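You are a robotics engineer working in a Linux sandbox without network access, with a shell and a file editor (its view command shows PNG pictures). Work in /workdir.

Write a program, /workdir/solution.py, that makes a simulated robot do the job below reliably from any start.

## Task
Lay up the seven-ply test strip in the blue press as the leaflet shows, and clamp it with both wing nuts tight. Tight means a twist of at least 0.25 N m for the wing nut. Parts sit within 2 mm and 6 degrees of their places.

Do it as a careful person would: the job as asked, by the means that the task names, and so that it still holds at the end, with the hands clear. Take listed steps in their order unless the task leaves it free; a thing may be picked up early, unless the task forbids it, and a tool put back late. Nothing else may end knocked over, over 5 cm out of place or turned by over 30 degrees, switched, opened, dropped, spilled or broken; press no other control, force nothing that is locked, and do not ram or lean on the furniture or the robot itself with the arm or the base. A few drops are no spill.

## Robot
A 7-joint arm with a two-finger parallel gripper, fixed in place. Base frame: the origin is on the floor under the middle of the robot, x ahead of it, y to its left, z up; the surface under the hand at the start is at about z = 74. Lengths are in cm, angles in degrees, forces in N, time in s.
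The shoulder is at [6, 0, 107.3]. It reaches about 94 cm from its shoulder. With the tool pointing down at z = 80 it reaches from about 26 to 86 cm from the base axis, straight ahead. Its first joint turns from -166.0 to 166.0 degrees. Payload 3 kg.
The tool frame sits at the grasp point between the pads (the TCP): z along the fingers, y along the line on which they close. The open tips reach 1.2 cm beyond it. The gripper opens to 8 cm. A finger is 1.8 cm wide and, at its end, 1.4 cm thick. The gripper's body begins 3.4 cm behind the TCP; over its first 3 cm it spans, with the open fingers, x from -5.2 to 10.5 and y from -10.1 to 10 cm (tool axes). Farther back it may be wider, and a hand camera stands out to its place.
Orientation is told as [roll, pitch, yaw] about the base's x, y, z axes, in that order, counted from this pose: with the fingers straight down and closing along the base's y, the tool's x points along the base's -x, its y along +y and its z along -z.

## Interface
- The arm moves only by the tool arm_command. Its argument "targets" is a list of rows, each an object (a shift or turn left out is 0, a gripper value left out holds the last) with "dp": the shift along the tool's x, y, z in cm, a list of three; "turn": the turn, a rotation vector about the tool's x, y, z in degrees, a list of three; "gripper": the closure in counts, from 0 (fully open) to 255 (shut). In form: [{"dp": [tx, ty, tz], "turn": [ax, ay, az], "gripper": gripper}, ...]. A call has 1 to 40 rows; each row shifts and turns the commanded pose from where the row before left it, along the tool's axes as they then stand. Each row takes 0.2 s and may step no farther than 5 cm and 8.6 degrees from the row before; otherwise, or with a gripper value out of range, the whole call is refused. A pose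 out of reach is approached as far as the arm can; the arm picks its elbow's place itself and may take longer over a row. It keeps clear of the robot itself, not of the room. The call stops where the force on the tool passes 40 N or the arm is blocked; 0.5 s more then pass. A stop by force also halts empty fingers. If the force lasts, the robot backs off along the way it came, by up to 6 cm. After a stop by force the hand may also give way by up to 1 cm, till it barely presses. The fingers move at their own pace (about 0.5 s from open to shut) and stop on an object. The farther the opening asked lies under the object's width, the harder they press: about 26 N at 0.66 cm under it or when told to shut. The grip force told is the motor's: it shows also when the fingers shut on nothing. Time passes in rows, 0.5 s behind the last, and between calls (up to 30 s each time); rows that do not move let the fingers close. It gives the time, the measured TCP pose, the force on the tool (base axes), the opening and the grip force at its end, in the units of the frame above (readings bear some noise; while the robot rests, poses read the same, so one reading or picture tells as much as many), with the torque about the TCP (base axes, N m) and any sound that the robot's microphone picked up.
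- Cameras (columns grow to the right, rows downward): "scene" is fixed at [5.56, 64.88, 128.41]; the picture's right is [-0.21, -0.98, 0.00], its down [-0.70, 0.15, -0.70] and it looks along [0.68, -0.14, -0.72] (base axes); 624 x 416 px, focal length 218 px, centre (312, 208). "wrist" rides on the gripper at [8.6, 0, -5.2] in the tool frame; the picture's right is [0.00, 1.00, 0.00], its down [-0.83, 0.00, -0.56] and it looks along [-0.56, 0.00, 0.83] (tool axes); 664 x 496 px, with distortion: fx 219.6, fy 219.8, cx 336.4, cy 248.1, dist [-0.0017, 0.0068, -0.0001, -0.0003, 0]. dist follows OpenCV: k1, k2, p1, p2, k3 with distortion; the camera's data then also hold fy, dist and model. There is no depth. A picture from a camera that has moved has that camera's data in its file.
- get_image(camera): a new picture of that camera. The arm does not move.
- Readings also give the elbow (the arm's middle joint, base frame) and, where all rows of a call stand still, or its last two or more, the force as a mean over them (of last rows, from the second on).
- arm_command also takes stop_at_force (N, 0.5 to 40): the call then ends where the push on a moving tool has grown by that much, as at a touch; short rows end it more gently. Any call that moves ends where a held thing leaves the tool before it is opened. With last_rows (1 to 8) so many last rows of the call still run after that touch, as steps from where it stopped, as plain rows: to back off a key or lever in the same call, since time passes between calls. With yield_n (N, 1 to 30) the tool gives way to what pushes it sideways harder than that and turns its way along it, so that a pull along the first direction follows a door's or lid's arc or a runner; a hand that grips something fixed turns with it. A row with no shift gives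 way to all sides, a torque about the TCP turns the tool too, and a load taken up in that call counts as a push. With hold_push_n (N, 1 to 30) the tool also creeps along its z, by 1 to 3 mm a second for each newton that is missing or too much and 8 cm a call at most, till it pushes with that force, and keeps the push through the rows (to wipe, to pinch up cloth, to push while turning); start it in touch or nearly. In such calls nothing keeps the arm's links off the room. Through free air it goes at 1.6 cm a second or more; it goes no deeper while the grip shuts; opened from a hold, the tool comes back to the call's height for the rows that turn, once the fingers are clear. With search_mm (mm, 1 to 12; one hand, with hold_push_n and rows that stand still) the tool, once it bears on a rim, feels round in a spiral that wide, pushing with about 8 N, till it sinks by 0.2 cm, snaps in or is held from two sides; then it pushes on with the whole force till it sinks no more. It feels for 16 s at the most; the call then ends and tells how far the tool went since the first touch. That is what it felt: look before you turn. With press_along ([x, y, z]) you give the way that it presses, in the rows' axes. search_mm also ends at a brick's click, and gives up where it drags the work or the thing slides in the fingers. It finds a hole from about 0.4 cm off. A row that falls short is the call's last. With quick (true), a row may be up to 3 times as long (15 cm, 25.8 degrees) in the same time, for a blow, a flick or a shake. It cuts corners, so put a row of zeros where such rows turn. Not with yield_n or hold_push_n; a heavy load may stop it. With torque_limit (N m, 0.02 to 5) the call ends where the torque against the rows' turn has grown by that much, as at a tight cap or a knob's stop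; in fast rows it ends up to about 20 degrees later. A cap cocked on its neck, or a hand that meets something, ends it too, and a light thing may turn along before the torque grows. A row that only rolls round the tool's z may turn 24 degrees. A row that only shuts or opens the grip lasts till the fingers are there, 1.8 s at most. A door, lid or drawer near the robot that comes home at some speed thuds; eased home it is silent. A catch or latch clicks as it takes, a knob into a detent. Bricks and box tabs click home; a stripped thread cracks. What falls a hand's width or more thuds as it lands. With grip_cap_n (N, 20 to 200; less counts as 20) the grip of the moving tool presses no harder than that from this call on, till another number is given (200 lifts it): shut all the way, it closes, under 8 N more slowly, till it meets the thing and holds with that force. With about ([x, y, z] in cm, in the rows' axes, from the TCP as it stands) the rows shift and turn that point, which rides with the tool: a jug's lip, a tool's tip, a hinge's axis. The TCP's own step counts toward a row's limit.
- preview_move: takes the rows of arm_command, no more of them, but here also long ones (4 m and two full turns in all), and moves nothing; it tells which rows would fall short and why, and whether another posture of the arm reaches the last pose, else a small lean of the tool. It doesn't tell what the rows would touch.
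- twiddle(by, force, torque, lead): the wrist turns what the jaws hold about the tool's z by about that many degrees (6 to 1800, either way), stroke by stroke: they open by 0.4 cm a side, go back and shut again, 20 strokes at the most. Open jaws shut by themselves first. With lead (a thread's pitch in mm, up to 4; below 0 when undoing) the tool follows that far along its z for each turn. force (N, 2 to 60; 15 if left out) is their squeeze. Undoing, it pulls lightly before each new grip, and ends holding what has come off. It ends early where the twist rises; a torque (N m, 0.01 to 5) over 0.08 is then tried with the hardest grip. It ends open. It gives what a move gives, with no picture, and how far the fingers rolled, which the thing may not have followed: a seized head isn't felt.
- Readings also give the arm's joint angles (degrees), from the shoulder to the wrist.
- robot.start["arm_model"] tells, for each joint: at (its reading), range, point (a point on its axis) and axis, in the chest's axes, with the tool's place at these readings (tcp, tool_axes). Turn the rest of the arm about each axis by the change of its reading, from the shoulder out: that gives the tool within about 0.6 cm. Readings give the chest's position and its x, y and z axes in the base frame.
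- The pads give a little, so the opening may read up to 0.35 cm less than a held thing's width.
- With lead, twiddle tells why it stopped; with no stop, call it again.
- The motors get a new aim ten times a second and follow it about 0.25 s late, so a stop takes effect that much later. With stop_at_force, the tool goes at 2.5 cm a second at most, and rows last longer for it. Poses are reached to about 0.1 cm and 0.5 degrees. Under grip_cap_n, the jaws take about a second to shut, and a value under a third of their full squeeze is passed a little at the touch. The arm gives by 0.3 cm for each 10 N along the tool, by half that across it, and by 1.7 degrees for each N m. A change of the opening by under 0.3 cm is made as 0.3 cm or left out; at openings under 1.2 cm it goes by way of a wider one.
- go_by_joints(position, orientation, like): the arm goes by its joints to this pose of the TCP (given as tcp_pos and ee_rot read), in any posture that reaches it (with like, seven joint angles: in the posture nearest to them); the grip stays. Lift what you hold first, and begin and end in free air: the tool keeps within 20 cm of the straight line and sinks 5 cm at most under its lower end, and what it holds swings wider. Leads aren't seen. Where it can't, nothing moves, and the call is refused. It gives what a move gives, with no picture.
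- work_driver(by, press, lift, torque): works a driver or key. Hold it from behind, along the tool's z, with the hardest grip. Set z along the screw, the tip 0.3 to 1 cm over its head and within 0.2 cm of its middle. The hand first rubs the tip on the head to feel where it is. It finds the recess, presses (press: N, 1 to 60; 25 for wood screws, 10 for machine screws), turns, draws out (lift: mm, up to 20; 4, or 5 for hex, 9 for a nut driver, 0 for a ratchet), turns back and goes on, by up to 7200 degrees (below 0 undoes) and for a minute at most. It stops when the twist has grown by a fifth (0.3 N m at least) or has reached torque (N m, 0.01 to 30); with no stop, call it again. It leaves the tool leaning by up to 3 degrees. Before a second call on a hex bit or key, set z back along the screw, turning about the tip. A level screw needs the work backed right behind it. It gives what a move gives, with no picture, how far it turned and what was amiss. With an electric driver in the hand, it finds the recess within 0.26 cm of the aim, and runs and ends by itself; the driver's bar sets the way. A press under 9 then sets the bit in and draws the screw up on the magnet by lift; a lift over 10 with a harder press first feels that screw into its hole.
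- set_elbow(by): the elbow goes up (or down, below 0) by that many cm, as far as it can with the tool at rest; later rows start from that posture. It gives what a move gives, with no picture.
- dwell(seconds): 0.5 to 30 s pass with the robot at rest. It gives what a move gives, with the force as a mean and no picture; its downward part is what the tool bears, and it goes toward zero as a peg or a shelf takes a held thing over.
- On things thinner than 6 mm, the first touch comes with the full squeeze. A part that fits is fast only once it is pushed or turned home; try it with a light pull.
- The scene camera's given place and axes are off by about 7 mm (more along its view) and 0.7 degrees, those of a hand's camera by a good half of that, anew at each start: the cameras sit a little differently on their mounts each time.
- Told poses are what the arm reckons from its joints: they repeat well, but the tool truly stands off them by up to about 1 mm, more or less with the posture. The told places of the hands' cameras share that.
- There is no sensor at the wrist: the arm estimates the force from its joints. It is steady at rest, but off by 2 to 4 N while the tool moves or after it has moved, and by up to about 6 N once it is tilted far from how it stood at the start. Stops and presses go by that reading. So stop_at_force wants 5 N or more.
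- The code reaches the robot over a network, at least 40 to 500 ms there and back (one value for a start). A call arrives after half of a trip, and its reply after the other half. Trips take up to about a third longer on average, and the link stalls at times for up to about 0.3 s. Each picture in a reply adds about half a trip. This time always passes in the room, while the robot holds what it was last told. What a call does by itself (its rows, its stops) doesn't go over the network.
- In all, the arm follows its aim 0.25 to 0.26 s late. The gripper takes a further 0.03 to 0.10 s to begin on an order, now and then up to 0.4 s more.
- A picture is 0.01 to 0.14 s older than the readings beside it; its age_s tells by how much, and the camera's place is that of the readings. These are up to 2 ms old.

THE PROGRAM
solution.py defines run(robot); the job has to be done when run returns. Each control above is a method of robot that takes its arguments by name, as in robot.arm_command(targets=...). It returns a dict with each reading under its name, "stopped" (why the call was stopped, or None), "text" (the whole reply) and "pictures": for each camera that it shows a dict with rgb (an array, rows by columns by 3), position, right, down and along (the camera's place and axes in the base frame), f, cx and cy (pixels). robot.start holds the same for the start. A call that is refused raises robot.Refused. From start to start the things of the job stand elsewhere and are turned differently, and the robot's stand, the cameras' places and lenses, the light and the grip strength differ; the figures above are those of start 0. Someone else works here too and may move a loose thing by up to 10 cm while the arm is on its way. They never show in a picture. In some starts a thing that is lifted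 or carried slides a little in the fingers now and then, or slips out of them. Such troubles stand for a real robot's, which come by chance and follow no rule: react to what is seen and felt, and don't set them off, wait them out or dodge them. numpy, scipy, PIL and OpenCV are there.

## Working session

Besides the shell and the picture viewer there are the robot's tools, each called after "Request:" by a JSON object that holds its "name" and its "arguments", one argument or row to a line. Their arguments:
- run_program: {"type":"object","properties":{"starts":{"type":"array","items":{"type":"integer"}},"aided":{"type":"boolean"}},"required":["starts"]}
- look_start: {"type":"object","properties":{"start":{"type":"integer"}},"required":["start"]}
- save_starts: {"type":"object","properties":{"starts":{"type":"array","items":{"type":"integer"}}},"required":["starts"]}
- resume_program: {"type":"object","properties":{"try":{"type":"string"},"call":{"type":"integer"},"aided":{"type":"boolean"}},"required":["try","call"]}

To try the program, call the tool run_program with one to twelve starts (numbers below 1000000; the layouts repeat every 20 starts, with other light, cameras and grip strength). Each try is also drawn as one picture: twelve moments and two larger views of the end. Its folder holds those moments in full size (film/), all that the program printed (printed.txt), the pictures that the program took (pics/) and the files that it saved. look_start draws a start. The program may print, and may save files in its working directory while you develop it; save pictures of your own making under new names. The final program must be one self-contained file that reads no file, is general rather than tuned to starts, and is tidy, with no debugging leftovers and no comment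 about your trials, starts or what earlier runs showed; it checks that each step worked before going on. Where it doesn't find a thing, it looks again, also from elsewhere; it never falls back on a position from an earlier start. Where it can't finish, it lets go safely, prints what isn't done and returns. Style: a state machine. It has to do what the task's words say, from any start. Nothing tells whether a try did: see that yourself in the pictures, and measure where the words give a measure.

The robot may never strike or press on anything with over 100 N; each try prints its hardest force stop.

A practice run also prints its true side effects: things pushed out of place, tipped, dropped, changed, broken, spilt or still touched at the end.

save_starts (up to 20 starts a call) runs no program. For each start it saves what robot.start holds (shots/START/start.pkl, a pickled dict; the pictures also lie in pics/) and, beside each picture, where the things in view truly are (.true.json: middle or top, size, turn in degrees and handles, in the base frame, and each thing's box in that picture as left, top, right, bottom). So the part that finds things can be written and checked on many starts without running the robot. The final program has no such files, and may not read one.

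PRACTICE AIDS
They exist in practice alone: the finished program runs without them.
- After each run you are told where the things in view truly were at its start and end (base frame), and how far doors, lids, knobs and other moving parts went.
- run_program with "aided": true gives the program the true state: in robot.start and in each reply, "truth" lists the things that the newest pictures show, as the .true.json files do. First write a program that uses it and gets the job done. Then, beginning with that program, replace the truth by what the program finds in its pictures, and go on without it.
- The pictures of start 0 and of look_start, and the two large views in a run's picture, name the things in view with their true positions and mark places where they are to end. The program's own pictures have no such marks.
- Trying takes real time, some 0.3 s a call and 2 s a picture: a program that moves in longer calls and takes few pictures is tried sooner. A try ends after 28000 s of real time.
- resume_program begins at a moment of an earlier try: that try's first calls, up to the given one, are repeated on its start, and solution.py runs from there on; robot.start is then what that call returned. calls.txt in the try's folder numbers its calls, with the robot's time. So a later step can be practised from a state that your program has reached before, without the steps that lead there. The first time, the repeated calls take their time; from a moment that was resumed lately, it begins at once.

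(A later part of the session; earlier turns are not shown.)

```bash
cd /workdir && sed -n 1,330p src/f_job.py
```

```text
# ---------------------------------------------------------------- the job

SETBACKS, STROKES = 14, 70
ENTRY, TWIST = 0.4, 0.55
# Fingers that stand FORK apart meet a nut's wings at CONTACT degrees from their line.
FORK, CONTACT, PLAY = 3.2, 32, 33


class Job:
    """The state machine: each state is a method that returns the next one."""

    def __init__(self, robot):
        self.robot, self.arm = robot, Arm(robot)
        self.bench = Bench(self.arm.shoulder)
        self.planner = Planner(self.arm, self.bench)
        self.steps, self.views = recipe(), []
        self.part = self.grip = self.goal = self.slide = None
        self.holding = self.refuted = False
        self.leads, self.spoilt = [], []
        self.setbacks = self.refusals = self.firm = self.strokes = 0
        self.nut = None

    def run(self, state=None):
        state = state or self.survey
        while state:
            self.mark(state)  #D
            try:
                state = state()
            except (Trouble, self.robot.Refused) as trouble:
                log('TROUBLE', trouble)  #D
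                self.setbacks += 1
                if state in (self.give_up, self.finish):
                    return
                state = self.recover if self.setbacks <= SETBACKS else self.give_up

    @property
    def step(self):
        return self.steps[min(len(self.bench.laid), len(self.steps) - 1)]

    @property
    def held(self):
        """The held part's pose in the tool frame."""
        return inv(self.grip.hold)

    @property
    def cruise(self):
        """The height at which the tool travels; the long beam may dip, so it is carried higher."""
        return CRUISE + 4 * (self.holding and self.part.kind is BEAM)

    @property
    def butting(self):
        """The way in which the step's crossband is slid home."""
        return np.sign(self.step.x) * self.bench.press.pose[:3, 0]

    # -- getting about

    def reach(self, target):
        """Go to a pose through free air; tells whether there was a way."""
        goal = None if target is None else self.arm.solve(target)
        load = apply(self.held, np.vstack(solids(self.part.kind))) if self.holding else np.zeros((1, 3))
        obstacles = self.bench.obstacles(self.part if self.holding else None)
        way = goal is not None and self.planner.way(goal, obstacles, load)
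        for joints in way or ():
            self.arm.swing(joints)
        return bool(way)

    def travel(self, target):
        if not self.reach(target):
            raise Trouble('there is no clear way')

    def rise(self):
        arm, height = self.arm, self.cruise
        if arm.aim[2, 3] < height - 0.5:
            high = arm.over(arm.aim, height)
            arm.move(hover(arm.aim, min(arm.aim[2, 3] + 1.2, height)),
                     hover(arm.aim, height) if high is None else high, step=2.2)

    def look_from(self, target):
        """A picture from this pose; none where the arm cannot go."""
        arm, obstacles = self.arm, self.bench.obstacles()
        joints = arm.solve(target)
        clear = (joints is not None and obstacles.room(target, 8) > 1.5
                 and obstacles.gap(arm.forearm(joints), FOREARM) > 0.5)
        return [arm.look()] if clear and self.reach(target) else []

    def look_round(self, place, height):
        """Pictures of a place from several sides, leaning where it is far, near or hemmed in."""
        arm, views = self.arm, []
        azimuth = heading(place - arm.shoulder)
        for yaw in np.array((-80, 0, 80) if arm.joints[6] > -45 else (80, 0, -80)) + (0, 30, -30)[self.setbacks % 3]:
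            for inward, lean in ((0, 0), (4, 10), (-6, -10), (9, 20), (-12, -15), (15, 25)):
                spot = shift(*place[:2], TABLE + height) @ turn(z=azimuth) @ shift(-inward) @ turn(y=-lean)
                seen = self.look_from(spot @ tool_turn(yaw=yaw))
                views += seen
                if seen:
                    break
        return views

    # -- states: finding out where things are

    def survey(self):
        """Sweep the bench from above until the press is found."""
        arm, bench = self.arm, self.bench
        arm.open_to(8)
        sweep = (-35, -6, 23, 52, 80)
        for azimuths in (sweep[::-1] if arm.joints[0] > 23 else sweep, (105, 60, 15, -30, -60, -90)):
            for azimuth in azimuths:
                self.views += self.look_from(arm.polar(azimuth, 55, TABLE + 29) @ tool_turn(pitch=18))
            arm.eye.balance(self.views)
            found = bench.spot(self.views, [PRESS])
            if found:
                bench.press = press = found[0]
                if press.pose[:2, 1] @ (press.pose[:2, 3] - arm.shoulder[:2]) > 0:
                    press.pose = press.pose @ turn(z=180)
                bench.leaflet = spot_leaflet(self.views, press)
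                bench.note(bench.spot(self.views, (FACE, CORE, BAND, PLATE, BEAM)))
                return self.calibrate
        raise Trouble('the press is not in sight')

    def calibrate(self):
        """Look at the press from all round, to learn both its place and the camera's true seat."""
        bench, press, close = self.bench, self.bench.press, []
        for x, y, height, pitch, yaw in ((-9, 0, 12, 0, 180), (7, 0, 17, 0, 180), (-9, -2, 19, 12, -90), (9, -2, 19, 12, -90),
                                         (0, 4, 13, -25, -90), (9, 0, 12, 0, 0), (-7, 0, 17, 0, 0)):
            close += self.look_from(press.pose @ shift(x, y, height) @ tool_turn(0, pitch, yaw))
        marks = [press] + bench.waiting
        for thing in marks:
            thing.pose = level(thing.pose, TABLE + thing.kind.top)
        refine(marks, self.views + close, ON_BENCH, calibrate=True)
        log('seat', twist_of(self.arm.eye.seat), 'press', twist_of(press.pose), press.dbg)  #D
        bench.waiting = [thing for thing in bench.waiting if thing.confirmed]
        refine([press], close, ON_BENCH, (3, 2, 2))
        log('press', twist_of(press.pose), press.dbg)  #D
        if press.score < 0.5:
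            raise Trouble('the press cannot be measured')
        press.pose = level(press.pose, TABLE + PRESS.top)
        self.views += close
        if bench.leaflet:
            bench.leaflet = remeasure(bench.leaflet, self.views, (1, 1, 1, 0.3, 1, 2), (14, 10, 8, 6, 4, 3, 2))
            log('leaflet', twist_of(inv(press.pose) @ bench.leaflet.pose), bench.leaflet.dbg)  #D
        return self.sound_bed

    def probe(self, tools):
        """Bring the shut fingers over the handiest of these poses in the press; gives that pose."""
        arm, obstacles = self.arm, self.bench.obstacles()
        ways = [(abs(joints[6] - arm.joints[6]), tool) for tool in tools for joints in [arm.posture(tool, obstacles)]
                if joints is not None and obstacles.gap(apply(tool, BODY)) > 0.4]
        if not ways:
            raise Trouble('the press is out of reach')
        tool = min(ways, key=lambda way: way[0])[1]
        self.travel(arm.over(tool))
        if arm.opening > 0.1:
            arm.open_to(0)
        arm.move(hover(tool, self.bench.press.pose[2, 3] + GUIDE_TOP + 3.2))
        return tool

    def sound(self, x, height):
        """Touch what lies in the press; tells by how much it stands over this height."""
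        arm = self.arm
        tool = self.probe([self.bench.press.pose @ shift(x, 0, height + 1.2) @ tool_turn(yaw=yaw) for yaw in (0, 180)])
        if arm.glide(shift(z=0.7) @ tool, step=0.4, stop_at_force=9):
            arm.glide(shift(z=-0.8) @ tool, step=0.06, stop_at_force=7)
        error = arm.tool[2, 3] - tool[2, 3]
        log('sound', round(error, 2))  #D
        self.rise()
        return error

    def sound_bed(self):
        """Touch the empty press bed to learn its height."""
        error = self.sound(0, 0)
        if abs(error) > 0.4:
            raise Trouble('the press bed is not where it was seen')
        self.bench.press.pose = shift(z=error) @ self.bench.press.pose
        return self.gauge

    def gauge(self):
        """Touch the guides from between them, across the press and along it, to learn where its middle is."""
        arm, press = self.arm, self.bench.press
        for axis, place, play in ((1, (GUIDES_X[0], 0), 1.32), (0, (0, GUIDE_Y), 1.9)):
            tool = self.probe([press.pose @ turn(z=flip) @ shift(*place, 2.6) @ DOWN for flip in (0, 180)])
            way, touches = press.pose[:3, axis], []
            arm.lower(tool, 9)
            for side in (way, -way):
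                arm.move(shift(*(side * (play - 0.6))) @ tool)
                arm.glide(shift(*(side * (play + 0.6))) @ tool, step=0.06, stop_at_force=7)
                touches.append((arm.tool - tool)[:3, 3] @ way)
            arm.move(tool)
            self.rise()
            log('gauge', axis, np.mean(touches).round(3), (np.ptp(touches) / 2).round(3))  #D
            if abs(np.ptp(touches) / 2 - play) < 0.12:
                press.pose = shift(*(np.mean(touches) * way)) @ press.pose
        return self.take_stock

    def scan(self, fallen):
        """Look from more places while any part is missing."""
        arm, bench = self.arm, self.bench
        middle = heading(bench.press.pose[:3, 3] - arm.shoulder)
        for azimuth, radius in ((32, 70), (48, 62), (-32, 70), (0, 62), (20, 38), (-20, 38), (65, 55), (-50, 55)):
            if bench.missing():
                place = arm.polar(middle + azimuth, radius, TABLE + 23)
                views = self.look_from(place @ tool_turn(pitch=12))
                if fallen:
                    views += self.look_from(place @ tool_turn(yaw=90))
                bench.note(bench.spot(views, bench.missing(), fallen=fallen))
                self.views += views

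    def take_stock(self):
        bench = self.bench
        bench.note(bench.spot(self.views, bench.missing()))
        self.scan(fallen=False)
        bench.note(filter(bench.bears_washer, bench.spot(self.views, [BOARD])))
        bench.furnish()
        log('stock', [(t.kind.name[:5], t.middle.round(1).tolist()) for t in bench.waiting])  #D
        return self.choose

    def search(self):
        """Look round the places where something went amiss, then all over, until no part is missing."""
        bench = self.bench
        self.arm.open_to(8)
        for place in self.leads:
            views = self.look_round(place, 18)
            near = [thing for thing in bench.waiting if thing.kind is not BOARD and norm(thing.middle - place) < 16]
            doubtful = [thing for thing in near if not remeasure(thing, views, ON_BENCH).confirmed]
            bench.waiting = [thing for thing in bench.waiting if thing not in doubtful]
            if bench.missing():
                bench.note(bench.spot(views, bench.missing(), place, fallen=True))
            bench.waiting += [thing for thing in doubtful if thing is not self.part and thing.kind in bench.missing()]
            if not bench.missing():
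                break
        self.leads = []
        if self.step.kind in bench.missing():
            self.scan(fallen=True)
        return self.choose

    # -- states: taking a part

    def agenda(self):
        """The parts to deal with next: what fell into the press, nuts that the beam would hem in, the step's own."""
        bench, kind = self.bench, self.step.kind
        parts = [thing for thing in bench.waiting if thing.astray and bench.in_press(thing)]
        if parts:
            return sorted(parts, key=lambda thing: -thing.middle[2])
        if kind is BEAM:
            parts = [thing for thing in bench.waiting if thing.kind is NUT and bench.from_studs(thing.middle) < 13
                      and not thing.shifted]
        return parts + sorted((thing for thing in bench.waiting if thing.kind is kind),
                              key=lambda thing: (not thing.astray, tilt(thing.pose) > 20, norm(thing.middle[:2])))

    def choose(self):
        """Pick the part to take next, and a grip for it."""
        if len(self.bench.laid) == len(self.steps):
            return self.tighten
        if self.setbacks > SETBACKS:
            return self.give_up
        if self.step.kind is NUT and STOP: return None  #D
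        for self.part in self.agenda():
            if self.seated() and self.part.kind in (BEAM, WASHER, NUT):
                return self.tick_off
            if self.seated() and not self.refuted:
                return self.inspect
            if self.part.kind is NUT and not self.part.examined:
                return self.examine
            self.grip = self.planner.best_grip(self.part, self.step, self.spoilt)
            if self.grip:
                return self.approach
        for self.part in self.agenda():
            if self.part.kind is not NUT and tilt(self.part.pose) < 3 and not self.bench.in_press(self.part):
                self.slide = self.planner.sliding(self.part, self.step)
                if self.slide is not None:
                    return self.drag
        raise Trouble('no %s can be taken' % self.step.kind.name)

    def drag(self):
        """Bear on the part with the shut fingers and slide it toward where it can be taken."""
        arm, part = self.arm, self.part
        tool = self.planner.pressing(part, self.slide)
        self.travel(arm.over(tool))
        arm.open_to(8)
        planned = part.pose
        self.locate([arm.look()], ON_BENCH, (8, 6, 4, 3, 2, 2))
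        if differs(planned, part.pose, 0.5, 4):
            return self.choose
        arm.open_to(0)
        arm.move(shift(z=1.0) @ tool)
        arm.glide(shift(z=-0.5) @ tool, step=0.1, stop_at_force=7)
        arm.glide(shift(*self.slide) @ arm.aim, step=0.3, hold_push_n=8, press_along=(-arm.aim[2, :3]).tolist())
        self.leads = [part.middle + self.slide]
        self.bench.waiting.remove(part)
        self.setbacks += 1
        self.rise()
        return self.search

    def examine(self):
        """Find out from close by how a nut lies."""
        self.arm.open_to(8)
        nut = fit_nut(self.look_round(self.part.middle, 12.5), self.part.middle)
        log('nut', twist_of(nut.pose), 'tilt', tilt(nut.pose), nut.middle, nut.score)  #D
        if not nut.confirmed:
            raise Trouble('the nut is not where it was')
        self.part.pose, self.part.examined = nut.pose, True
        return self.choose

    def approach(self):
        """Go over the part, and measure it from there and from closer by."""
        arm, part, planned = self.arm, self.part, self.part.pose
        self.travel(arm.over(part.pose @ self.grip.hold))
        arm.open_to(self.grip.opening)
        views = [arm.look()]
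        self.locate(views, ON_BENCH * (1, 1, 5, 3, 3, 1), (8, 6, 4, 3, 2, 2))
        if differs(planned, part.pose, 0.8, 8):
            return self.choose
        arm.move(shift(z=3.5) @ part.pose @ self.grip.hold)
        self.locate(views + [arm.look()], ANYHOW, (5, 3, 2, 2))
        return self.grasp

    def locate(self, views, freedom, reaches):
        """Correct the part's pose from the pictures; one that lies nearly flat is taken to lie flat."""
        part = self.part
        seen = remeasure(part, views, (0.15, 0.15, 0.15, 1, 1, 1) if part.kind is NUT else freedom, reaches)
        log('locate', twist_of(seen.pose), seen.score, getattr(seen, 'dbg', ''))  #D
        if not seen.confirmed and not (part.astray and seen.score > 0.5):
            raise Trouble('the %s is not where it was' % part.kind.name)
        part.pose = seen.pose
        if tilt(part.pose) < (8 if part.kind is NUT else 2):
            height, thickness = part.pose[2, 3], part.kind.size[2] * (part.kind is not NUT)
            usual = TABLE + thickness, self.bench.press.pose[2, 3] + self.step.base + thickness
            likeliest = usual[self.bench.in_press(part)]
            part.pose = level(part.pose, likeliest if abs(height - likeliest) < 0.2 else height)
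```

```bash
cd /workdir && sed -n 330,640p src/f_job.py
```

```text
    def grasp(self):
        arm, part = self.arm, self.part
        target = part.pose @ self.grip.hold
        target = hover(target, max(target[2, 3], TABLE + 0.05 + tip_depth(target, self.grip.opening)))
        self.spoilt.append(target)
        arm.lower(target, 9)
        if arm.tool[2, 3] > target[2, 3] + 0.2:
            raise Trouble('something is in the way of the fingers')
        arm.open_to(0)
        if abs(arm.opening - self.grip.width + 0.12) > (0.8 if part.kind is NUT else 0.35):
            arm.open_to(self.grip.opening)
            raise Trouble('the grip missed the %s' % part.kind.name)
        held = inv(arm.tool) @ part.pose
        held[1, 3] = self.held[1, 3]
        self.grip = Grip(inv(held), self.grip.opening, arm.opening + 0.12)
        self.holding, self.refuted, self.refusals = True, False, 0
        self.rise()
        return self.carry

    def measure_held(self):
        """Check that the part is still held, and see how far it has slid between the pads."""
        arm, kind = self.arm, self.part.kind
        if abs(arm.opening - self.grip.width) > 0.6:
            raise Trouble('the %s has slipped' % kind.name)
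        seen = fit_held(Thing(kind, arm.tool @ self.held), arm.look())
        change = twist_of(inv(arm.tool) @ seen.pose @ self.grip.hold)
        log('in hand', change, round(seen.score, 2), getattr(seen, 'dbg', ''))  #D
        if seen.confirmed:
            change[[1, 3, 5]] *= kind is NUT
            self.grip = self.grip._replace(hold=self.grip.hold @ inv(pose_of(change)))

    def carry(self):
        """Bring the part over its seat, or over a place aside if it cannot be seated as it is held."""
        planner, part = self.planner, self.part
        if part.kind in (BEAM, NUT):
            self.measure_held()
        for _ in range(3):
            seat = planner.seating(part, self.step, self.grip) if self.refusals < 3 else None
            self.goal = planner.parking(part, self.grip, self.refusals // 2) if seat is None else seat
            if self.goal is None:
                raise Trouble('there is no place for the %s' % part.kind.name)
            hold = self.grip.hold
            self.travel(self.arm.over(self.goal @ hold, self.cruise))
            self.measure_held()
            if not differs(hold, self.grip.hold, 0.25, 8 if part.kind is NUT else 3):
                break
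        if seat is None:
            return self.park
        return {BEAM: self.mount, WASHER: self.mount, NUT: self.start_thread}.get(part.kind, self.lay)

    # -- states: putting it down

    def park(self):
        arm, part = self.arm, self.part
        tool = letting_go(part.kind, self.goal, self.held)
        arm.move(shift(z=2) @ tool)
        arm.lower(shift(z=-0.1) @ tool, 8)
        part.pose, part.examined, part.shifted = arm.tool @ self.held, False, True
        self.setbacks += 1
        self.let_go()
        if part.kind is not NUT:
            part.pose = self.goal
        return self.choose

    def let_go(self):
        self.arm.open_to(self.grip.width + 1.0)
        self.holding = False
        self.rise()

    def lay(self):
        """Lower a ply or the plate between the guides and let it go just over the stack."""
        arm, step = self.arm, self.step
        tool = letting_go(step.kind, self.goal, self.held)
        if step.kind is BAND:
            tool = shift(*(-ENTRY * self.butting)) @ tool
            if step.x < 0:
                tool = hover(tool, max(tool[2, 3], (self.goal @ self.grip.hold)[2, 3] + BAND.size[2] + 0.15))
        above = shift(z=GUIDE_TOP + 0.5 - step.base) @ tool
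        arm.move(above)
        arm.settle(above, 0.06, 0.4 if step.kind is BAND else 0.15)
        arm.lower(tool, 12)
        log('let go', twist_of(inv(self.bench.press.pose) @ arm.tool @ self.held))  #D
        if arm.tool[2, 3] > tool[2, 3] + 0.2:
            raise Trouble('the %s does not go in' % step.name)
        return self.butt if step.kind is BAND else self.release

    def butt(self):
        """Let a crossband down onto the stack and slide it up to the stop or its neighbour."""
        arm = self.arm
        if self.step.x < 0:
            arm.glide(shift(*(2 * ENTRY * self.butting)) @ arm.aim, step=0.1, stop_at_force=7)
            log('at stop', twist_of(inv(self.bench.press.pose) @ arm.tool @ self.held))  #D
        arm.open_to(self.grip.width + 0.4)
        self.holding = False
        low = hover(arm.aim, self.goal[2, 3] - BAND.size[2] + 0.1 + tip_depth(arm.aim, BAND.size[1]))
        if arm.aim[2, 3] > low[2, 3] + 0.05:
            arm.move(low)
        arm.open_to(0)
        arm.glide(shift(*(2 * ENTRY * self.butting)) @ arm.aim, step=0.1, stop_at_force=8)
        log('butted', twist_of(inv(self.bench.press.pose) @ arm.tool @ self.held))  #D
        return self.release

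    def over_stud(self):
        """Bring the part's hole onto the tip of the stud, feeling for it if need be; gives the final tool pose."""
        arm, step = self.arm, self.step
        tool = letting_go(step.kind, self.goal, self.held)
        above = shift(z=STUD_TOP + 0.5 - step.base) @ self.goal @ self.grip.hold
        arm.move(above)
        arm.settle(above, 0.04, 0.12 if step.kind is BEAM else 1.0)
        return tool

    def mount(self):
        """Slide the beam or a washer down over the studs."""
        arm, tool = self.arm, self.over_stud()
        for _ in range(2):
            if not arm.glide(hover(arm.aim, tool[2, 3]), step=0.4, stop_at_force=9) and arm.tool[2, 3] > tool[2, 3] + 0.3:
                arm.feel()
        log('let go', twist_of(inv(self.bench.press.pose) @ arm.tool @ self.held))  #D
        if arm.tool[2, 3] > tool[2, 3] + 0.3:
            raise Trouble('the %s does not go over the stud' % self.step.name)
        return self.release

    def start_thread(self):
        """Set the nut on the stud's tip, turn it under a light push, and try it with a light pull."""
        arm, nut, stud = self.arm, self.part, self.planner.seat(self.step)
        self.over_stud()
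        if arm.glide(shift(z=-1.3) @ arm.aim, step=0.1, stop_at_force=7):
            raise Trouble('the nut has missed the stud')
        log('touch', twist_of(inv(stud) @ arm.tool @ self.held))  #D
        if self.refusals:
            arm.feel()
        arm.glide(*(screwed(arm.aim, stud, angle) for angle in np.arange(7.5, 271, 7.5)), hold_push_n=5)
        log('first', twist_of(inv(stud) @ arm.tool @ self.held))  #D
        yaw = heading((arm.tool @ self.held)[:3, 0])
        if arm.glide(shift(z=0.7) @ arm.aim, step=0.05, stop_at_force=10):
            raise Trouble('the thread has not caught')
        log('pulled', twist_of(inv(stud) @ arm.tool @ self.held))  #D
        nut.pose = shift(*stud[:2, 3], self.bench.press.pose[2, 3] + STUD_TOP - 0.75 * PITCH) @ turn(z=yaw)
        self.let_go()
        return self.tick_off

    def release(self):
        self.part.pose, self.part.astray = self.goal, True
        self.let_go()
        return self.inspect

    def seated(self):
        """Whether the part looks to be in the step's place."""
        kind = self.step.kind
        if self.part.kind is not kind:
            return False
        offset = inv(self.planner.seat(self.step)) @ self.part.pose
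        if kind is NUT:
            return self.part.examined and norm(offset[:2, 3]) < 0.3 and abs(offset[2, 3]) < 1.1 and tilt(offset) < 6
        askew = 0 if kind is WASHER else abs((heading(offset[:3, 0]) + 90) % 180 - 90)
        heights = apply(offset, outline(kind)[0] * (1, 1, 0))[:, 2]
        return norm(offset[:2, 3]) < 0.5 and abs(heights).max() < 0.5 and askew < 3

    def inspect(self):
        """Look whether a part is on its stud, or feel whether it lies flat on the stack; a crossband at its joint."""
        step = self.step
        if step.kind in (BEAM, WASHER):
            seen = remeasure(self.part, [self.arm.look()], ON_BENCH * (0.2, 0.2, 3, 3, 3, 0.2), (5, 4, 3, 2, 2))
            log('placed', step.name, twist_of(inv(self.goal) @ seen.pose), seen.dbg)  #D
            self.part.pose = seen.pose
            self.refuted = seen.score < 0.5 or not self.seated()
        else:
            x = step.x + 2.3 * (step.kind is BAND and step.x < 1)
            self.refuted = abs(self.sound(x, step.base + step.kind.size[2])) > 0.17
        if self.refuted:
            raise Trouble('the %s does not lie right' % step.name)
        return self.tick_off

    def tick_off(self):
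        self.bench.waiting.remove(self.part)
        self.part.examined = False
        if self.part.kind is not NUT:
            self.part.pose = self.planner.seat(self.step)
        self.bench.laid.append(self.part)
        self.part, self.spoilt, self.setbacks, self.refuted = None, [], 0, False
        return self.choose

    # -- states: clamping

    def straddle(self, nut):
        """The pose in which the fingers stand beside a threaded nut's wings, and how far the wrist can turn on."""
        tools = [nut.pose @ shift(z=1.9) @ tool_turn(yaw=yaw + CONTACT + PLAY) for yaw in (90, 270)]
        ways = [(115 - joints[6], tool) for tool in tools
                for joints in [self.arm.posture(tool, self.bench.obstacles())] if joints is not None]
        if not ways:
            raise Trouble('a nut is out of reach')
        return max(ways, key=lambda way: way[0])

    def bears_twist(self, nut):
        """Push on by small steps; the twist shows both in the torque and in how far the wrist gives."""
        arm = self.arm
        for _ in range(8):
            arm.glide(screwed(arm.aim, nut.pose, 2.5))
            torque, give = arm.reply['wrist_torque'][2], twist_of(inv(arm.tool) @ arm.aim)[5]
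            log('proof', torque, round(give / 1.7, 2))  #D
            if (torque + give / 1.7) / 2 > TWIST:
                return True
        return False

    def drive(self, nut, angle, pace):
        """Turn a threaded nut with the fingers' sides; tells how far it went and whether it resisted."""
        arm = self.arm
        self.travel(arm.over(self.straddle(nut)[1]))
        if abs(arm.opening - FORK) > 0.2:
            arm.open_to(FORK)
        if not nut.examined:
            seen = remeasure(nut, [arm.look()], (0.05, 0.05, 0.1, 0.5, 0.5, 15))
            log('threaded', twist_of(inv(nut.pose) @ seen.pose), seen.score)  #D
            if seen.confirmed:
                nut.pose = nut.pose @ turn(z=twist_of(inv(nut.pose) @ seen.pose)[5])
        room, tool = self.straddle(nut)
        if differs(arm.aim, arm.over(tool), 0.5, 20):
            self.travel(arm.over(tool))
        nut.examined = arm.glide(hover(tool, tool[2, 3] + 2.2), tool, step=1.0, stop_at_force=12)
        if not nut.examined:
            raise Trouble('the fingers have landed on a wing')
        sweep = min(angle + PLAY, room)
        stops = [screwed(tool, nut.pose, sweep * share) for share in (0.5, 1)]
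        resisted = not arm.glide(*stops, swing=pace, torque_limit=TWIST + 0.1) and self.bears_twist(nut)
        turned = max(0, (heading(tool[:3, 0]) - heading(arm.tool[:3, 0]) + 30) % 360 - 30 - PLAY)
        nut.pose = screwed(nut.pose, nut.pose, turned)
        log('stroke', round(turned), arm.reply['wrist_torque'][2], resisted, nut.pose[2, 3] - self.bench.press.pose[2, 3])  #D
        eased = arm.aim @ turn(z=-12)
        arm.move(eased, hover(eased, CRUISE))
        return turned, resisted

    def tighten(self):
        """Bring the two nuts down by turns, so that the beam stays level, until neither will go farther."""
        nuts = self.bench.laid[-2:]
        nut = self.nut = nuts[self.nut is nuts[0]]
        height = nut.pose[2, 3] - self.planner.seat(self.step)[2, 3]
        self.strokes += 1
        if self.strokes > STROKES:
            return self.give_up
        if height < -0.6:
            return self.lose_nut
        turned, resisted = self.drive(nut, 180, 8) if height > 0.2 else self.drive(nut, 110, 3.6)
        if resisted and height > 0.5:
            raise Trouble('a nut jams on its stud')
        self.firm = self.firm + 1 if resisted and turned < 20 else 0
        return self.finish if self.firm == 2 else self.tighten

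    def lose_nut(self):
        """A nut that turns without end is not on its stud: its step is to be done again."""
        place = self.bench.laid.index(self.nut)
        self.steps.append(self.steps.pop(place))
        self.leads, self.strokes = [self.bench.laid.pop(place).middle], 0
        return self.search

    # -- states: setbacks and the end

    def recover(self):
        """Draw back; go on with a part that is still held, else look for it."""
        arm, part = self.arm, self.part
        if not self.bench.homes:
            self.bench, self.views = Bench(arm.shoulder), []
            self.planner.bench = self.bench
            return self.survey
        arm.read(self.robot.dwell(seconds=0.5))
        if self.holding and arm.opening > 0.3:
            self.grip = self.grip._replace(width=arm.opening + 0.12)
            self.refusals += 1
            self.rise()
            return self.carry
        if self.holding:
            here, there = arm.tool[:3, 3], part.middle
            self.leads = list(np.linspace(here, there, int(norm(here[:2] - there[:2]) / 18) + 1 + (norm(here[:2] - there[:2]) > 8)))
        elif part:
            self.leads = [part.middle]
        self.holding = False
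        if part in self.bench.waiting:
            self.bench.waiting.remove(part)
        self.rise()
        return self.search

    def give_up(self):
        """Tell what is left to do, and put down what is held."""
        arm, left = self.arm, [step.name for step in self.steps[len(self.bench.laid):]]
        print('Not done: %s.' % ', '.join(left + ['tightening the nuts']))
        if self.holding:
            with suppress(Trouble, self.robot.Refused):
                self.rise()
                goal = self.planner.parking(self.part, self.grip)
                self.travel(None if goal is None else arm.over(goal @ self.grip.hold, self.cruise))
            for height in np.linspace(arm.aim[2, 3], TABLE + 1.2, 6)[1:]:
                if not arm.glide(hover(arm.aim, height), step=0.2, stop_at_force=8):
                    break
            self.let_go()
        return self.finish

    def finish(self):
        """Take the hand well clear of the work."""
        arm = self.arm
        self.rise()
        arm.open_to(8)
        arm.move(shift(z=8) @ arm.aim)
        return None


def run(robot):
    Job(robot).run()
```

```bash
cd /workdir && cat src/c_arm.py src/d_bench.py
```

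```text
# ---------------------------------------------------------------- the arm

CRUISE, STRETCH, FOREARM = TABLE + 13.6, 71.5, 7.8


def hover(tool, height):
    return shift(z=height - tool[2, 3]) @ tool


class Trouble(Exception):
    """A step did not go as it should."""


class Arm:
    """The robot's controls, its kinematics and the pose that it was last told to take."""

    def __init__(self, robot):
        self.robot, self.eye = robot, Eye()
        model = robot.start['arm_model']
        chest = np.array(robot.start['chest position'], float)
        self.rest, self.limits = np.array(model['at'], float), np.array(model['range'], float)
        self.pivots = np.array(model['point'], float) + chest
        self.axes = np.array(model['axis'], float) / norm(model['axis'], axis=1, keepdims=True)
        self.rest_tool = shift(*(chest + model['tcp']))
        self.rest_tool[:3, :3] = Rotation.from_matrix(np.transpose(model['tool_axes'])).as_matrix()
        self.shoulder, self.wrist = self.pivots[0], apply(inv(self.rest_tool), self.pivots[5])
        self.read(robot.start)
        self.aim = self.tool

    def read(self, reply):
        self.reply = reply
        self.tool = shift(*reply['tcp_pos']) @ tool_turn(*reply['ee_rot'])
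        self.joints = np.array(reply['joint angles'], float)
        self.opening, self.stopped = reply['gripper_width'], reply['stopped']

    def forward(self, joints):
        """The tool's pose, and each joint's pivot and axis."""
        pose, pivots, axes = np.eye(4), [], []
        for pivot, axis, change in zip(self.pivots, self.axes, joints - self.rest):
            pivots.append(pose[:3, :3] @ pivot + pose[:3, 3])
            axes.append(pose[:3, :3] @ axis)
            link = turn(*(axis * change))
            link[:3, 3] = pivot - link[:3, :3] @ pivot
            pose = pose @ link
        return pose @ self.rest_tool, np.array(pivots), np.array(axes)

    def solve(self, target, like=None):
        """Joint angles for a pose inside the limits, with the elbow up or like given ones; None if there are none."""
        shoulder = apply(inv(target), self.shoulder)
        if np.hypot(norm(shoulder[:2]) - norm(self.wrist[:2]), shoulder[2] - self.wrist[2]) > STRETCH:
            return None
        azimuth = heading(apply(target, (0, 0, self.wrist[2])) - self.shoulder)
        joints = np.array([azimuth, 15, 0, 115, 0, 55, azimuth - heading(target[:3, 1]) + 90] if like is None else like)
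        free = [0, 1, 3, 4, 5, 6]
        for _ in range(40):
            tool, pivots, axes = self.forward(joints)
            error = np.r_[target[:3, 3] - tool[:3, 3], 30 * np.radians(twist_of(target @ inv(tool))[3:])]
            if norm(error) < 0.02:
                joints[6] = (joints[6] + 225) % 360 - 225
                inside = (joints > self.limits[:, 0] + 2.5) & (joints < self.limits[:, 1] - 2.5)
                return joints if inside.all() and joints[3] > 40 else None
            slopes = np.vstack([np.cross(axes, tool[:3, 3] - pivots).T, 30 * axes.T])[:, free]
            step = np.degrees(np.linalg.solve(slopes.T @ slopes + 2 * np.eye(6), slopes.T @ error))
            joints[free] += step * min(1, 25 / abs(step).max())
        return None

    def forearm(self, joints):
        """The middles of balls that enclose the forearm and the wrist."""
        _, pivots, axes = self.forward(joints)
        line = np.linspace(pivots[3], pivots[5], 9)[3:]
        return np.vstack([line, line[-3:] + 8.5 * axes[5]])

    def over(self, tool, height=CRUISE):
        """The pose at cruising height over this one, or farther out where the arm would fold too far."""
        outward = tool[:2, 3] - self.shoulder[:2]
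        for distance in (0, 3, 6, 9):
            high = hover(shift(*(outward / norm(outward) * distance)) @ tool, height)
            if self.solve(high) is not None:
                return high
        return None

    def posture(self, tool, obstacles):
        """Joint angles for a pose that can be reached straight from above with the forearm clear; else None."""
        low = self.solve(tool)
        if low is None or obstacles.gap(self.forearm(low), FOREARM) < 0:
            return None
        high = self.over(tool)
        return low if high is not None and abs(low - self.solve(high)).max() < 50 else None

    def polar(self, azimuth, radius, height):
        return shift(*self.shoulder[:2], height) @ turn(z=azimuth) @ shift(radius)

    def look(self):
        return View(self.eye, self.robot.get_image(camera='wrist')['pictures']['wrist'], self.tool, self.opening)

    def command(self, rows, target, **options):
        self.read(self.robot.arm_command(targets=rows, **options))
        self.aim = self.tool if self.stopped or 'hold_push_n' in options else target

    def check_arrival(self):
        """After a move through free air, go on from where the tool is if that is not where it was sent."""
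        if differs(self.aim, self.tool, 0.2, 1.2):
            self.aim = self.tool
        if self.stopped:
            raise Trouble('the move was stopped: %s' % self.stopped)

    def rows(self, targets, step=3.0, swing=8.0):
        """Rows that take the tool in straight lines through the targets; each makes good the rounding of the last."""
        rows, start, pose = [], self.aim, self.aim
        for target in targets:
            twist = twist_of(inv(start) @ target)
            count = int(max(1, np.ceil(norm(twist[:3]) / step), np.ceil(norm(twist[3:]) / swing - 0.01)))
            for k in range(1, count + 1):
                row = twist_of(inv(pose) @ start @ pose_of(twist * k / count))
                row = np.r_[row[:3].round(2), row[3:].round(1)]
                rows.append({'dp': row[:3].tolist(), 'turn': row[3:].tolist()})
                pose = pose @ pose_of(row)
            start = target
        return rows

    def glide(self, *targets, step=3.0, swing=8.0, **options):
        """Move in straight lines; tells whether the call ran to its end."""
        self.command(self.rows(targets, step, swing), targets[-1], **options)
        return not self.stopped

    def move(self, *targets, **options):
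        self.glide(*targets, **options)
        self.check_arrival()

    def lower(self, target, force):
        """Go down to a pose, slowly over the last bit, unless something is met."""
        self.glide(*(shift(z=0.15 * k) @ target for k in range(4, -1, -1)), step=0.6, stop_at_force=force)

    def swing(self, joints, splits=3):
        """Go to a posture by the joints; in halves if the robot finds the whole way too wide."""
        target = self.forward(joints)[0]
        angles = Rotation.from_matrix((target @ DOWN)[:3, :3]).as_euler('xyz', degrees=True)
        try:
            self.read(self.robot.go_by_joints(position=target[:3, 3].tolist(), orientation=angles.tolist(),
                                              like=joints.tolist()))
        except self.robot.Refused:
            if not splits:
                raise
            for stop in ((self.joints + joints) / 2, joints):
                self.swing(stop, splits - 1)
        self.aim = target
        self.check_arrival()

    def settle(self, target, slack=0.035, angle=0.15):
        """The arm ignores tiny steps, so come at the target anew until it reads right."""
        for _ in range(5):
            error = inv(target) @ self.tool
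            askew = norm(twist_of(target @ error @ inv(target))[3:] * (0.3, 0.3, 1)) > angle
            if not askew and apart(self.tool, target) <= slack:
                return
            self.move(shift(z=0.3) @ target @ turn(z=1.4 * askew), target)

    def feel(self):
        """Bear down lightly and feel round for a hole."""
        self.command([{}] * 3, self.aim, hold_push_n=8, search_mm=4, press_along=(-self.aim[2, :3]).tolist())

    def open_to(self, width):
        self.command([{'gripper': int(np.clip(255 * (1 - width / 8), 0, 255))}], self.aim)


# ---------------------------------------------------------------- keeping clear

BODY = np.vstack([lattice(np.linspace(-3.3, 3.3, 7), np.linspace(-10.2, 10.2, 19), [-3.3]),
                  lattice([-5.2, 3.3], np.linspace(-10.2, 10.2, 19), [-4.4, -6.4, -8, -10]),
                  lattice(np.linspace(-3.3, 3.3, 5), [-10.2, 10.2], [-6, -10, -18]),
                  lattice(np.linspace(4.5, 9.7, 6), np.linspace(-3, 3, 6), [-5.0]),
                  lattice([6, 8.5, 10.8], [-3, -1, 1, 3], [-6.6, -8.5])]
                 + [circle(14) * 5.6 - (0, 0, back) for back in (12, 16, 20, 25, 30)])


@lru_cache(256)
def finger_points(opening):
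    rings = [lattice(np.linspace(-half, half, 4), opening / 2 + np.linspace(inner, outer, 4), [z])
             for z, half, inner, outer in ((1.2, 0.9, 0, 1.4), (0.2, 0.9, 0, 1.45), (-0.8, 0.95, 0, 1.6),
                                           (-1.7, 1.0, 0.15, 2.1), (-2.6, 1.05, 0.3, 2.6))]
    return np.vstack(rings + [ring * (1, -1, 1) for ring in rings])


def tip_depth(tool, opening=0.0):
    """How far the lowest corner of the fingertips lies under the TCP."""
    return -(lattice((-0.9, 0.9), (-opening / 2, opening / 2), [1.2]) @ tool[2, :3]).min()


def post(pose, length, width, top=0.0):
    """A box that stands under the pose and reaches down through the bench."""
    return pose @ shift(z=top - 10), (length / 2, width / 2, 10)


class Obstacles:
    """The bench top and boxes on it."""

    def __init__(self, boxes=()):
        self.frames = np.array([inv(pose) for pose, _ in boxes]).reshape(-1, 4, 4)
        self.halves = np.array([half for _, half in boxes], float).reshape(-1, 3)

    def distances(self, points, within):
        """Each point's distance from the nearest box; below zero inside one."""
        middle = points.mean(0)
        bounds = norm(np.maximum(abs(self.frames[:, :3] @ np.r_[middle, 1]) - self.halves, 0), axis=1)
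        near = bounds < norm(points - middle, axis=1).max() + within
        frames = self.frames[near]
        beyond = abs(frames[:, :3, :3] @ points.T + frames[:, :3, 3:]) - self.halves[near, :, None]
        return (norm(np.maximum(beyond, 0), axis=1) + np.minimum(beyond.max(1), 0)).min(0, initial=within)

    def gap(self, points, radius=0.0):
        """The room round points, or round balls about them."""
        return min(self.distances(points, 5 + radius).min(), points[:, 2].min() - TABLE) - radius

    def room(self, tool, opening, lift=0.0):
        """The room round the hand, whose body is to keep a little farther off than its fingers."""
        return min(self.gap(apply(shift(z=lift) @ tool, finger_points(opening))), self.gap(apply(tool, BODY)) - 0.3)

    def grip_room(self, tool, opening, width):
        """The room for a grip, in which the fingertips may come close to what is under them."""
        if any(self.gap(apply(tool, finger_points(span))) < 0.02 for span in (opening, width - 0.1)):
            return -1.0
        return self.room(tool, opening, 0.45)


# ---------------------------------------------------------------- the bench as it is known

class Bench:
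    """The press, the leaflet, the parts that wait or are laid, and the racks under them."""

    def __init__(self, shoulder):
        self.shoulder = shoulder
        self.press = self.leaflet = None
        self.waiting, self.laid, self.homes, self.racks = [], [], [], []

    def furnish(self):
        """Note where each part was found, and the racks that the plies and the washers lie on."""
        self.homes = [Thing(thing.kind, thing.pose) for thing in self.waiting if thing.kind is not NUT]
        raised = [home for home in self.homes if home.pose[2, 3] > TABLE + 1.5]
        for kinds in ((FACE, CORE), (BAND,)):
            plies = [home for home in raised if home.kind in kinds]
            if plies:
                middle, (length, width), angle = cv2.minAreaRect(self.footprint(plies))
                self.racks.append(post(shift(*middle, TABLE + 0.8) @ turn(z=angle), length + 1.2, width + 1.2))
                self.racks += [post(level(ply.pose, TABLE + 1.7), ply.kind.size[0] + 1.6, 3.3) for ply in plies]
        washers = [home.middle for home in raised if home.kind is WASHER]
        for middle in washers:
            block = shift(*middle[:2], TABLE + 1.55) @ turn(z=heading(washers[0] - washers[-1]))
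            self.racks.append(post(block, 1.6 if len(washers) > 1 else 4.8, 4.8))

    @staticmethod
    def footprint(things):
        return np.vstack([apply(thing.pose, outline(thing.kind)[0]) for thing in things])[:, :2].astype(np.float32)

    def obstacles(self, without=None):
        boxes = list(self.racks)
        if self.press:
            press = self.press.pose
            boxes.append(post(press, *PRESS.size[:2]))
            for x, y in product((-1, 1), repeat=2):
                boxes += [post(press @ shift(x * along, y * GUIDE_Y), 1.4, 0.85, GUIDE_TOP) for along in GUIDES_X]
                boxes.append(post(press @ shift(x * 16.9, y * 3.5), 1.3, 1.3, 0.4))
            for x in (-1, 1):
                boxes.append(post(press @ shift(x * 10.98), 0.8, 2.7, GUIDE_TOP))
                boxes.append(post(press @ shift(x * STUD_X), 1.1, 1.1, STUD_TOP))
        if self.leaflet:
            boxes.append((self.leaflet.pose @ shift(z=-8), np.array(LEAFLET.size) / 2 + (0.3, 0.5, 8)))
        for thing in self.waiting + self.laid:
            if thing is without:
                continue
            if thing.kind is NUT:
                boxes.append((thing.pose @ shift(z=1.3), np.array(NUT.size) / 2))
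            else:
                boxes.append(post(thing.pose, *thing.kind.size[:2]))
        return Obstacles(boxes)

    def from_studs(self, place):
        """The level distance of a place from the line between the studs."""
        x, y, _ = apply(inv(self.press.pose), place)
        return np.hypot(max(abs(x) - STUD_X, 0), y)

    def in_press(self, thing):
        points = apply(inv(self.press.pose) @ thing.pose, np.vstack(solids(thing.kind)))
        return bool(((abs(points[:, 0]) < 16.3) & (abs(points[:, 1]) < 4.2)).any())

    def free_places(self, without):
        """Places on the bare bench among the racks, away from the press, the roomiest first."""
        hull = cv2.convexHull(self.footprint([home for home in self.homes if home.kind is not WASHER] + [self.press]))
        places = apply(self.press.pose, lattice(np.arange(-40, 41, 2), np.arange(0, 33, 2), [-PRESS.top]))
        places = places[[cv2.pointPolygonTest(hull, tuple(place[:2]), True) > 2.0 and self.from_studs(place) > 10
                         for place in places]]
        rooms = self.obstacles(without).distances(places + (0, 0, 0.5), 9.0)
        radii = norm(places[:, :2] - self.shoulder[:2], axis=1)
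        chosen = []
        for k in np.argsort(0.4 * np.maximum(abs(radii - 52) - 16, 0) - rooms):
            if rooms[k] > 3.5 and all(norm(places[k] - other) > 3.5 for other in chosen):
                chosen.append(places[k])
        return chosen[:12]

    def on_leaflet(self, view, thing):
        """Whether the line of sight to the thing ends on the leaflet, which shows the parts too."""
        if not self.leaflet:
            return False
        face = inv(self.leaflet.pose)
        camera, place = apply(face, view.pose[:3, 3]), apply(face, thing.pose[:3, 3])
        crossing = camera + (place - camera) * camera[2] / (camera[2] - place[2] + 1e-9)
        return place[2] < 0.5 and (abs(crossing[:2]) < np.array(LEAFLET.size[:2]) / 2 + 0.5).all()

    def known(self, thing, fallen):
        """Whether a find is one of the things already noted."""
        near = 1.5 if fallen else thing.kind.size[1] * 0.8
        return any(other.kind is thing.kind and norm((other.middle - thing.middle) * (1, 1, 0.7)) < near
                   for other in self.waiting + self.laid)

    def glimpse(self, views, kinds, middle, fallen):
        """Rough finds of these kinds, best first; fallen things may lie at any height."""
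        wanted = [(kind, top) for kind in kinds
                  for top in (min(kind.top, kind.size[2]) + np.arange(0, 8.1, 1.6) if fallen else [kind.top])]
        blocks = [pair for pair in wanted if pair[0] in BLOCKS]
        rough = []
        for view in views:
            area = (view.tool[:2, 3], 38) if middle is None else (middle, 24)
            seen = spot_blocks(view, blocks, *area, 0.2 if fallen else 0.33) if blocks else []
            for kind, top in wanted:
                if kind not in BLOCKS:
                    seen += (spot_nuts if kind is NUT else spot_washers)(view, top, *area)
            rough += [thing for thing in seen if not self.on_leaflet(view, thing)
                      and 18 < apart(thing.pose, shift(*self.shoulder)) < 95]
        return sorted(rough, key=lambda thing: -thing.score)

    def spot(self, views, kinds, middle=None, fallen=False):
        """The things of these kinds that the pictures show and that are not yet known, best first."""
        rough, found = self.glimpse(views, kinds, middle, fallen), []
        for kind in kinds:
            distinct, gap = [], 1.5 if fallen else min(kind.size[0] * 0.7, 4.5)
            for thing in rough:
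                if (thing.kind is kind and not self.known(thing, fallen)
                        and all(norm(thing.pose[:3, 3] - other.pose[:3, 3]) > gap for other in distinct)):
                    distinct.append(thing)
            for guess in distinct[:8 if fallen else kind.count + 2]:
                place = guess.pose[:3, 3]
                if kind is NUT:
                    nearest = sorted(views, key=lambda view: norm(view.pose[:3, 3] - place))
                    thing = fit_nut([view for view in nearest if view.sees(place[None])[0]][:3], place)
                    thing.score -= max(0, abs(thing.middle[2] - TABLE - 1.4) - (9 if fallen else 1.5))
                elif fallen:
                    thing = fit_fallen(guess, views)
                    thing.score = (3 * thing.score + thing.weakest) / 4
                else:
                    thing = remeasure(guess, views, ON_BENCH * (1, 1, 10, 1, 1, 1))
                    thing.score = (thing.score + guess.score) / 2
                thing.astray = fallen
                log('spot', kind.name, '%.2f %.2f' % (guess.score, thing.score), twist_of(thing.pose))  #D
                if thing.score > (0.5 if kind in (PRESS, BOARD) else 0.62) and thing.middle[2] > TABLE - 0.2:
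                    found.append(thing)
        return sorted(found, key=lambda thing: -thing.score)

    def note(self, found):
        """Add what is new among the finds to the things that wait."""
        for thing in found:
            count = sum(other.kind is thing.kind for other in self.waiting + self.laid)
            if (count < thing.kind.count and not self.known(thing, thing.astray)
                    and (thing.astray or self.from_studs(thing.middle) > 4.5)):
                self.waiting.append(thing)

    def bears_washer(self, board):
        return any((abs(apply(inv(board.pose), thing.middle)[:2]) < (13, 1.5)).all()
                   for thing in self.waiting if thing.kind is WASHER)

    def missing(self):
        known = [thing.kind for thing in self.waiting + self.laid]
        return [kind for kind in (FACE, CORE, BAND, PLATE, BEAM, WASHER, NUT) if known.count(kind) < kind.count]
```

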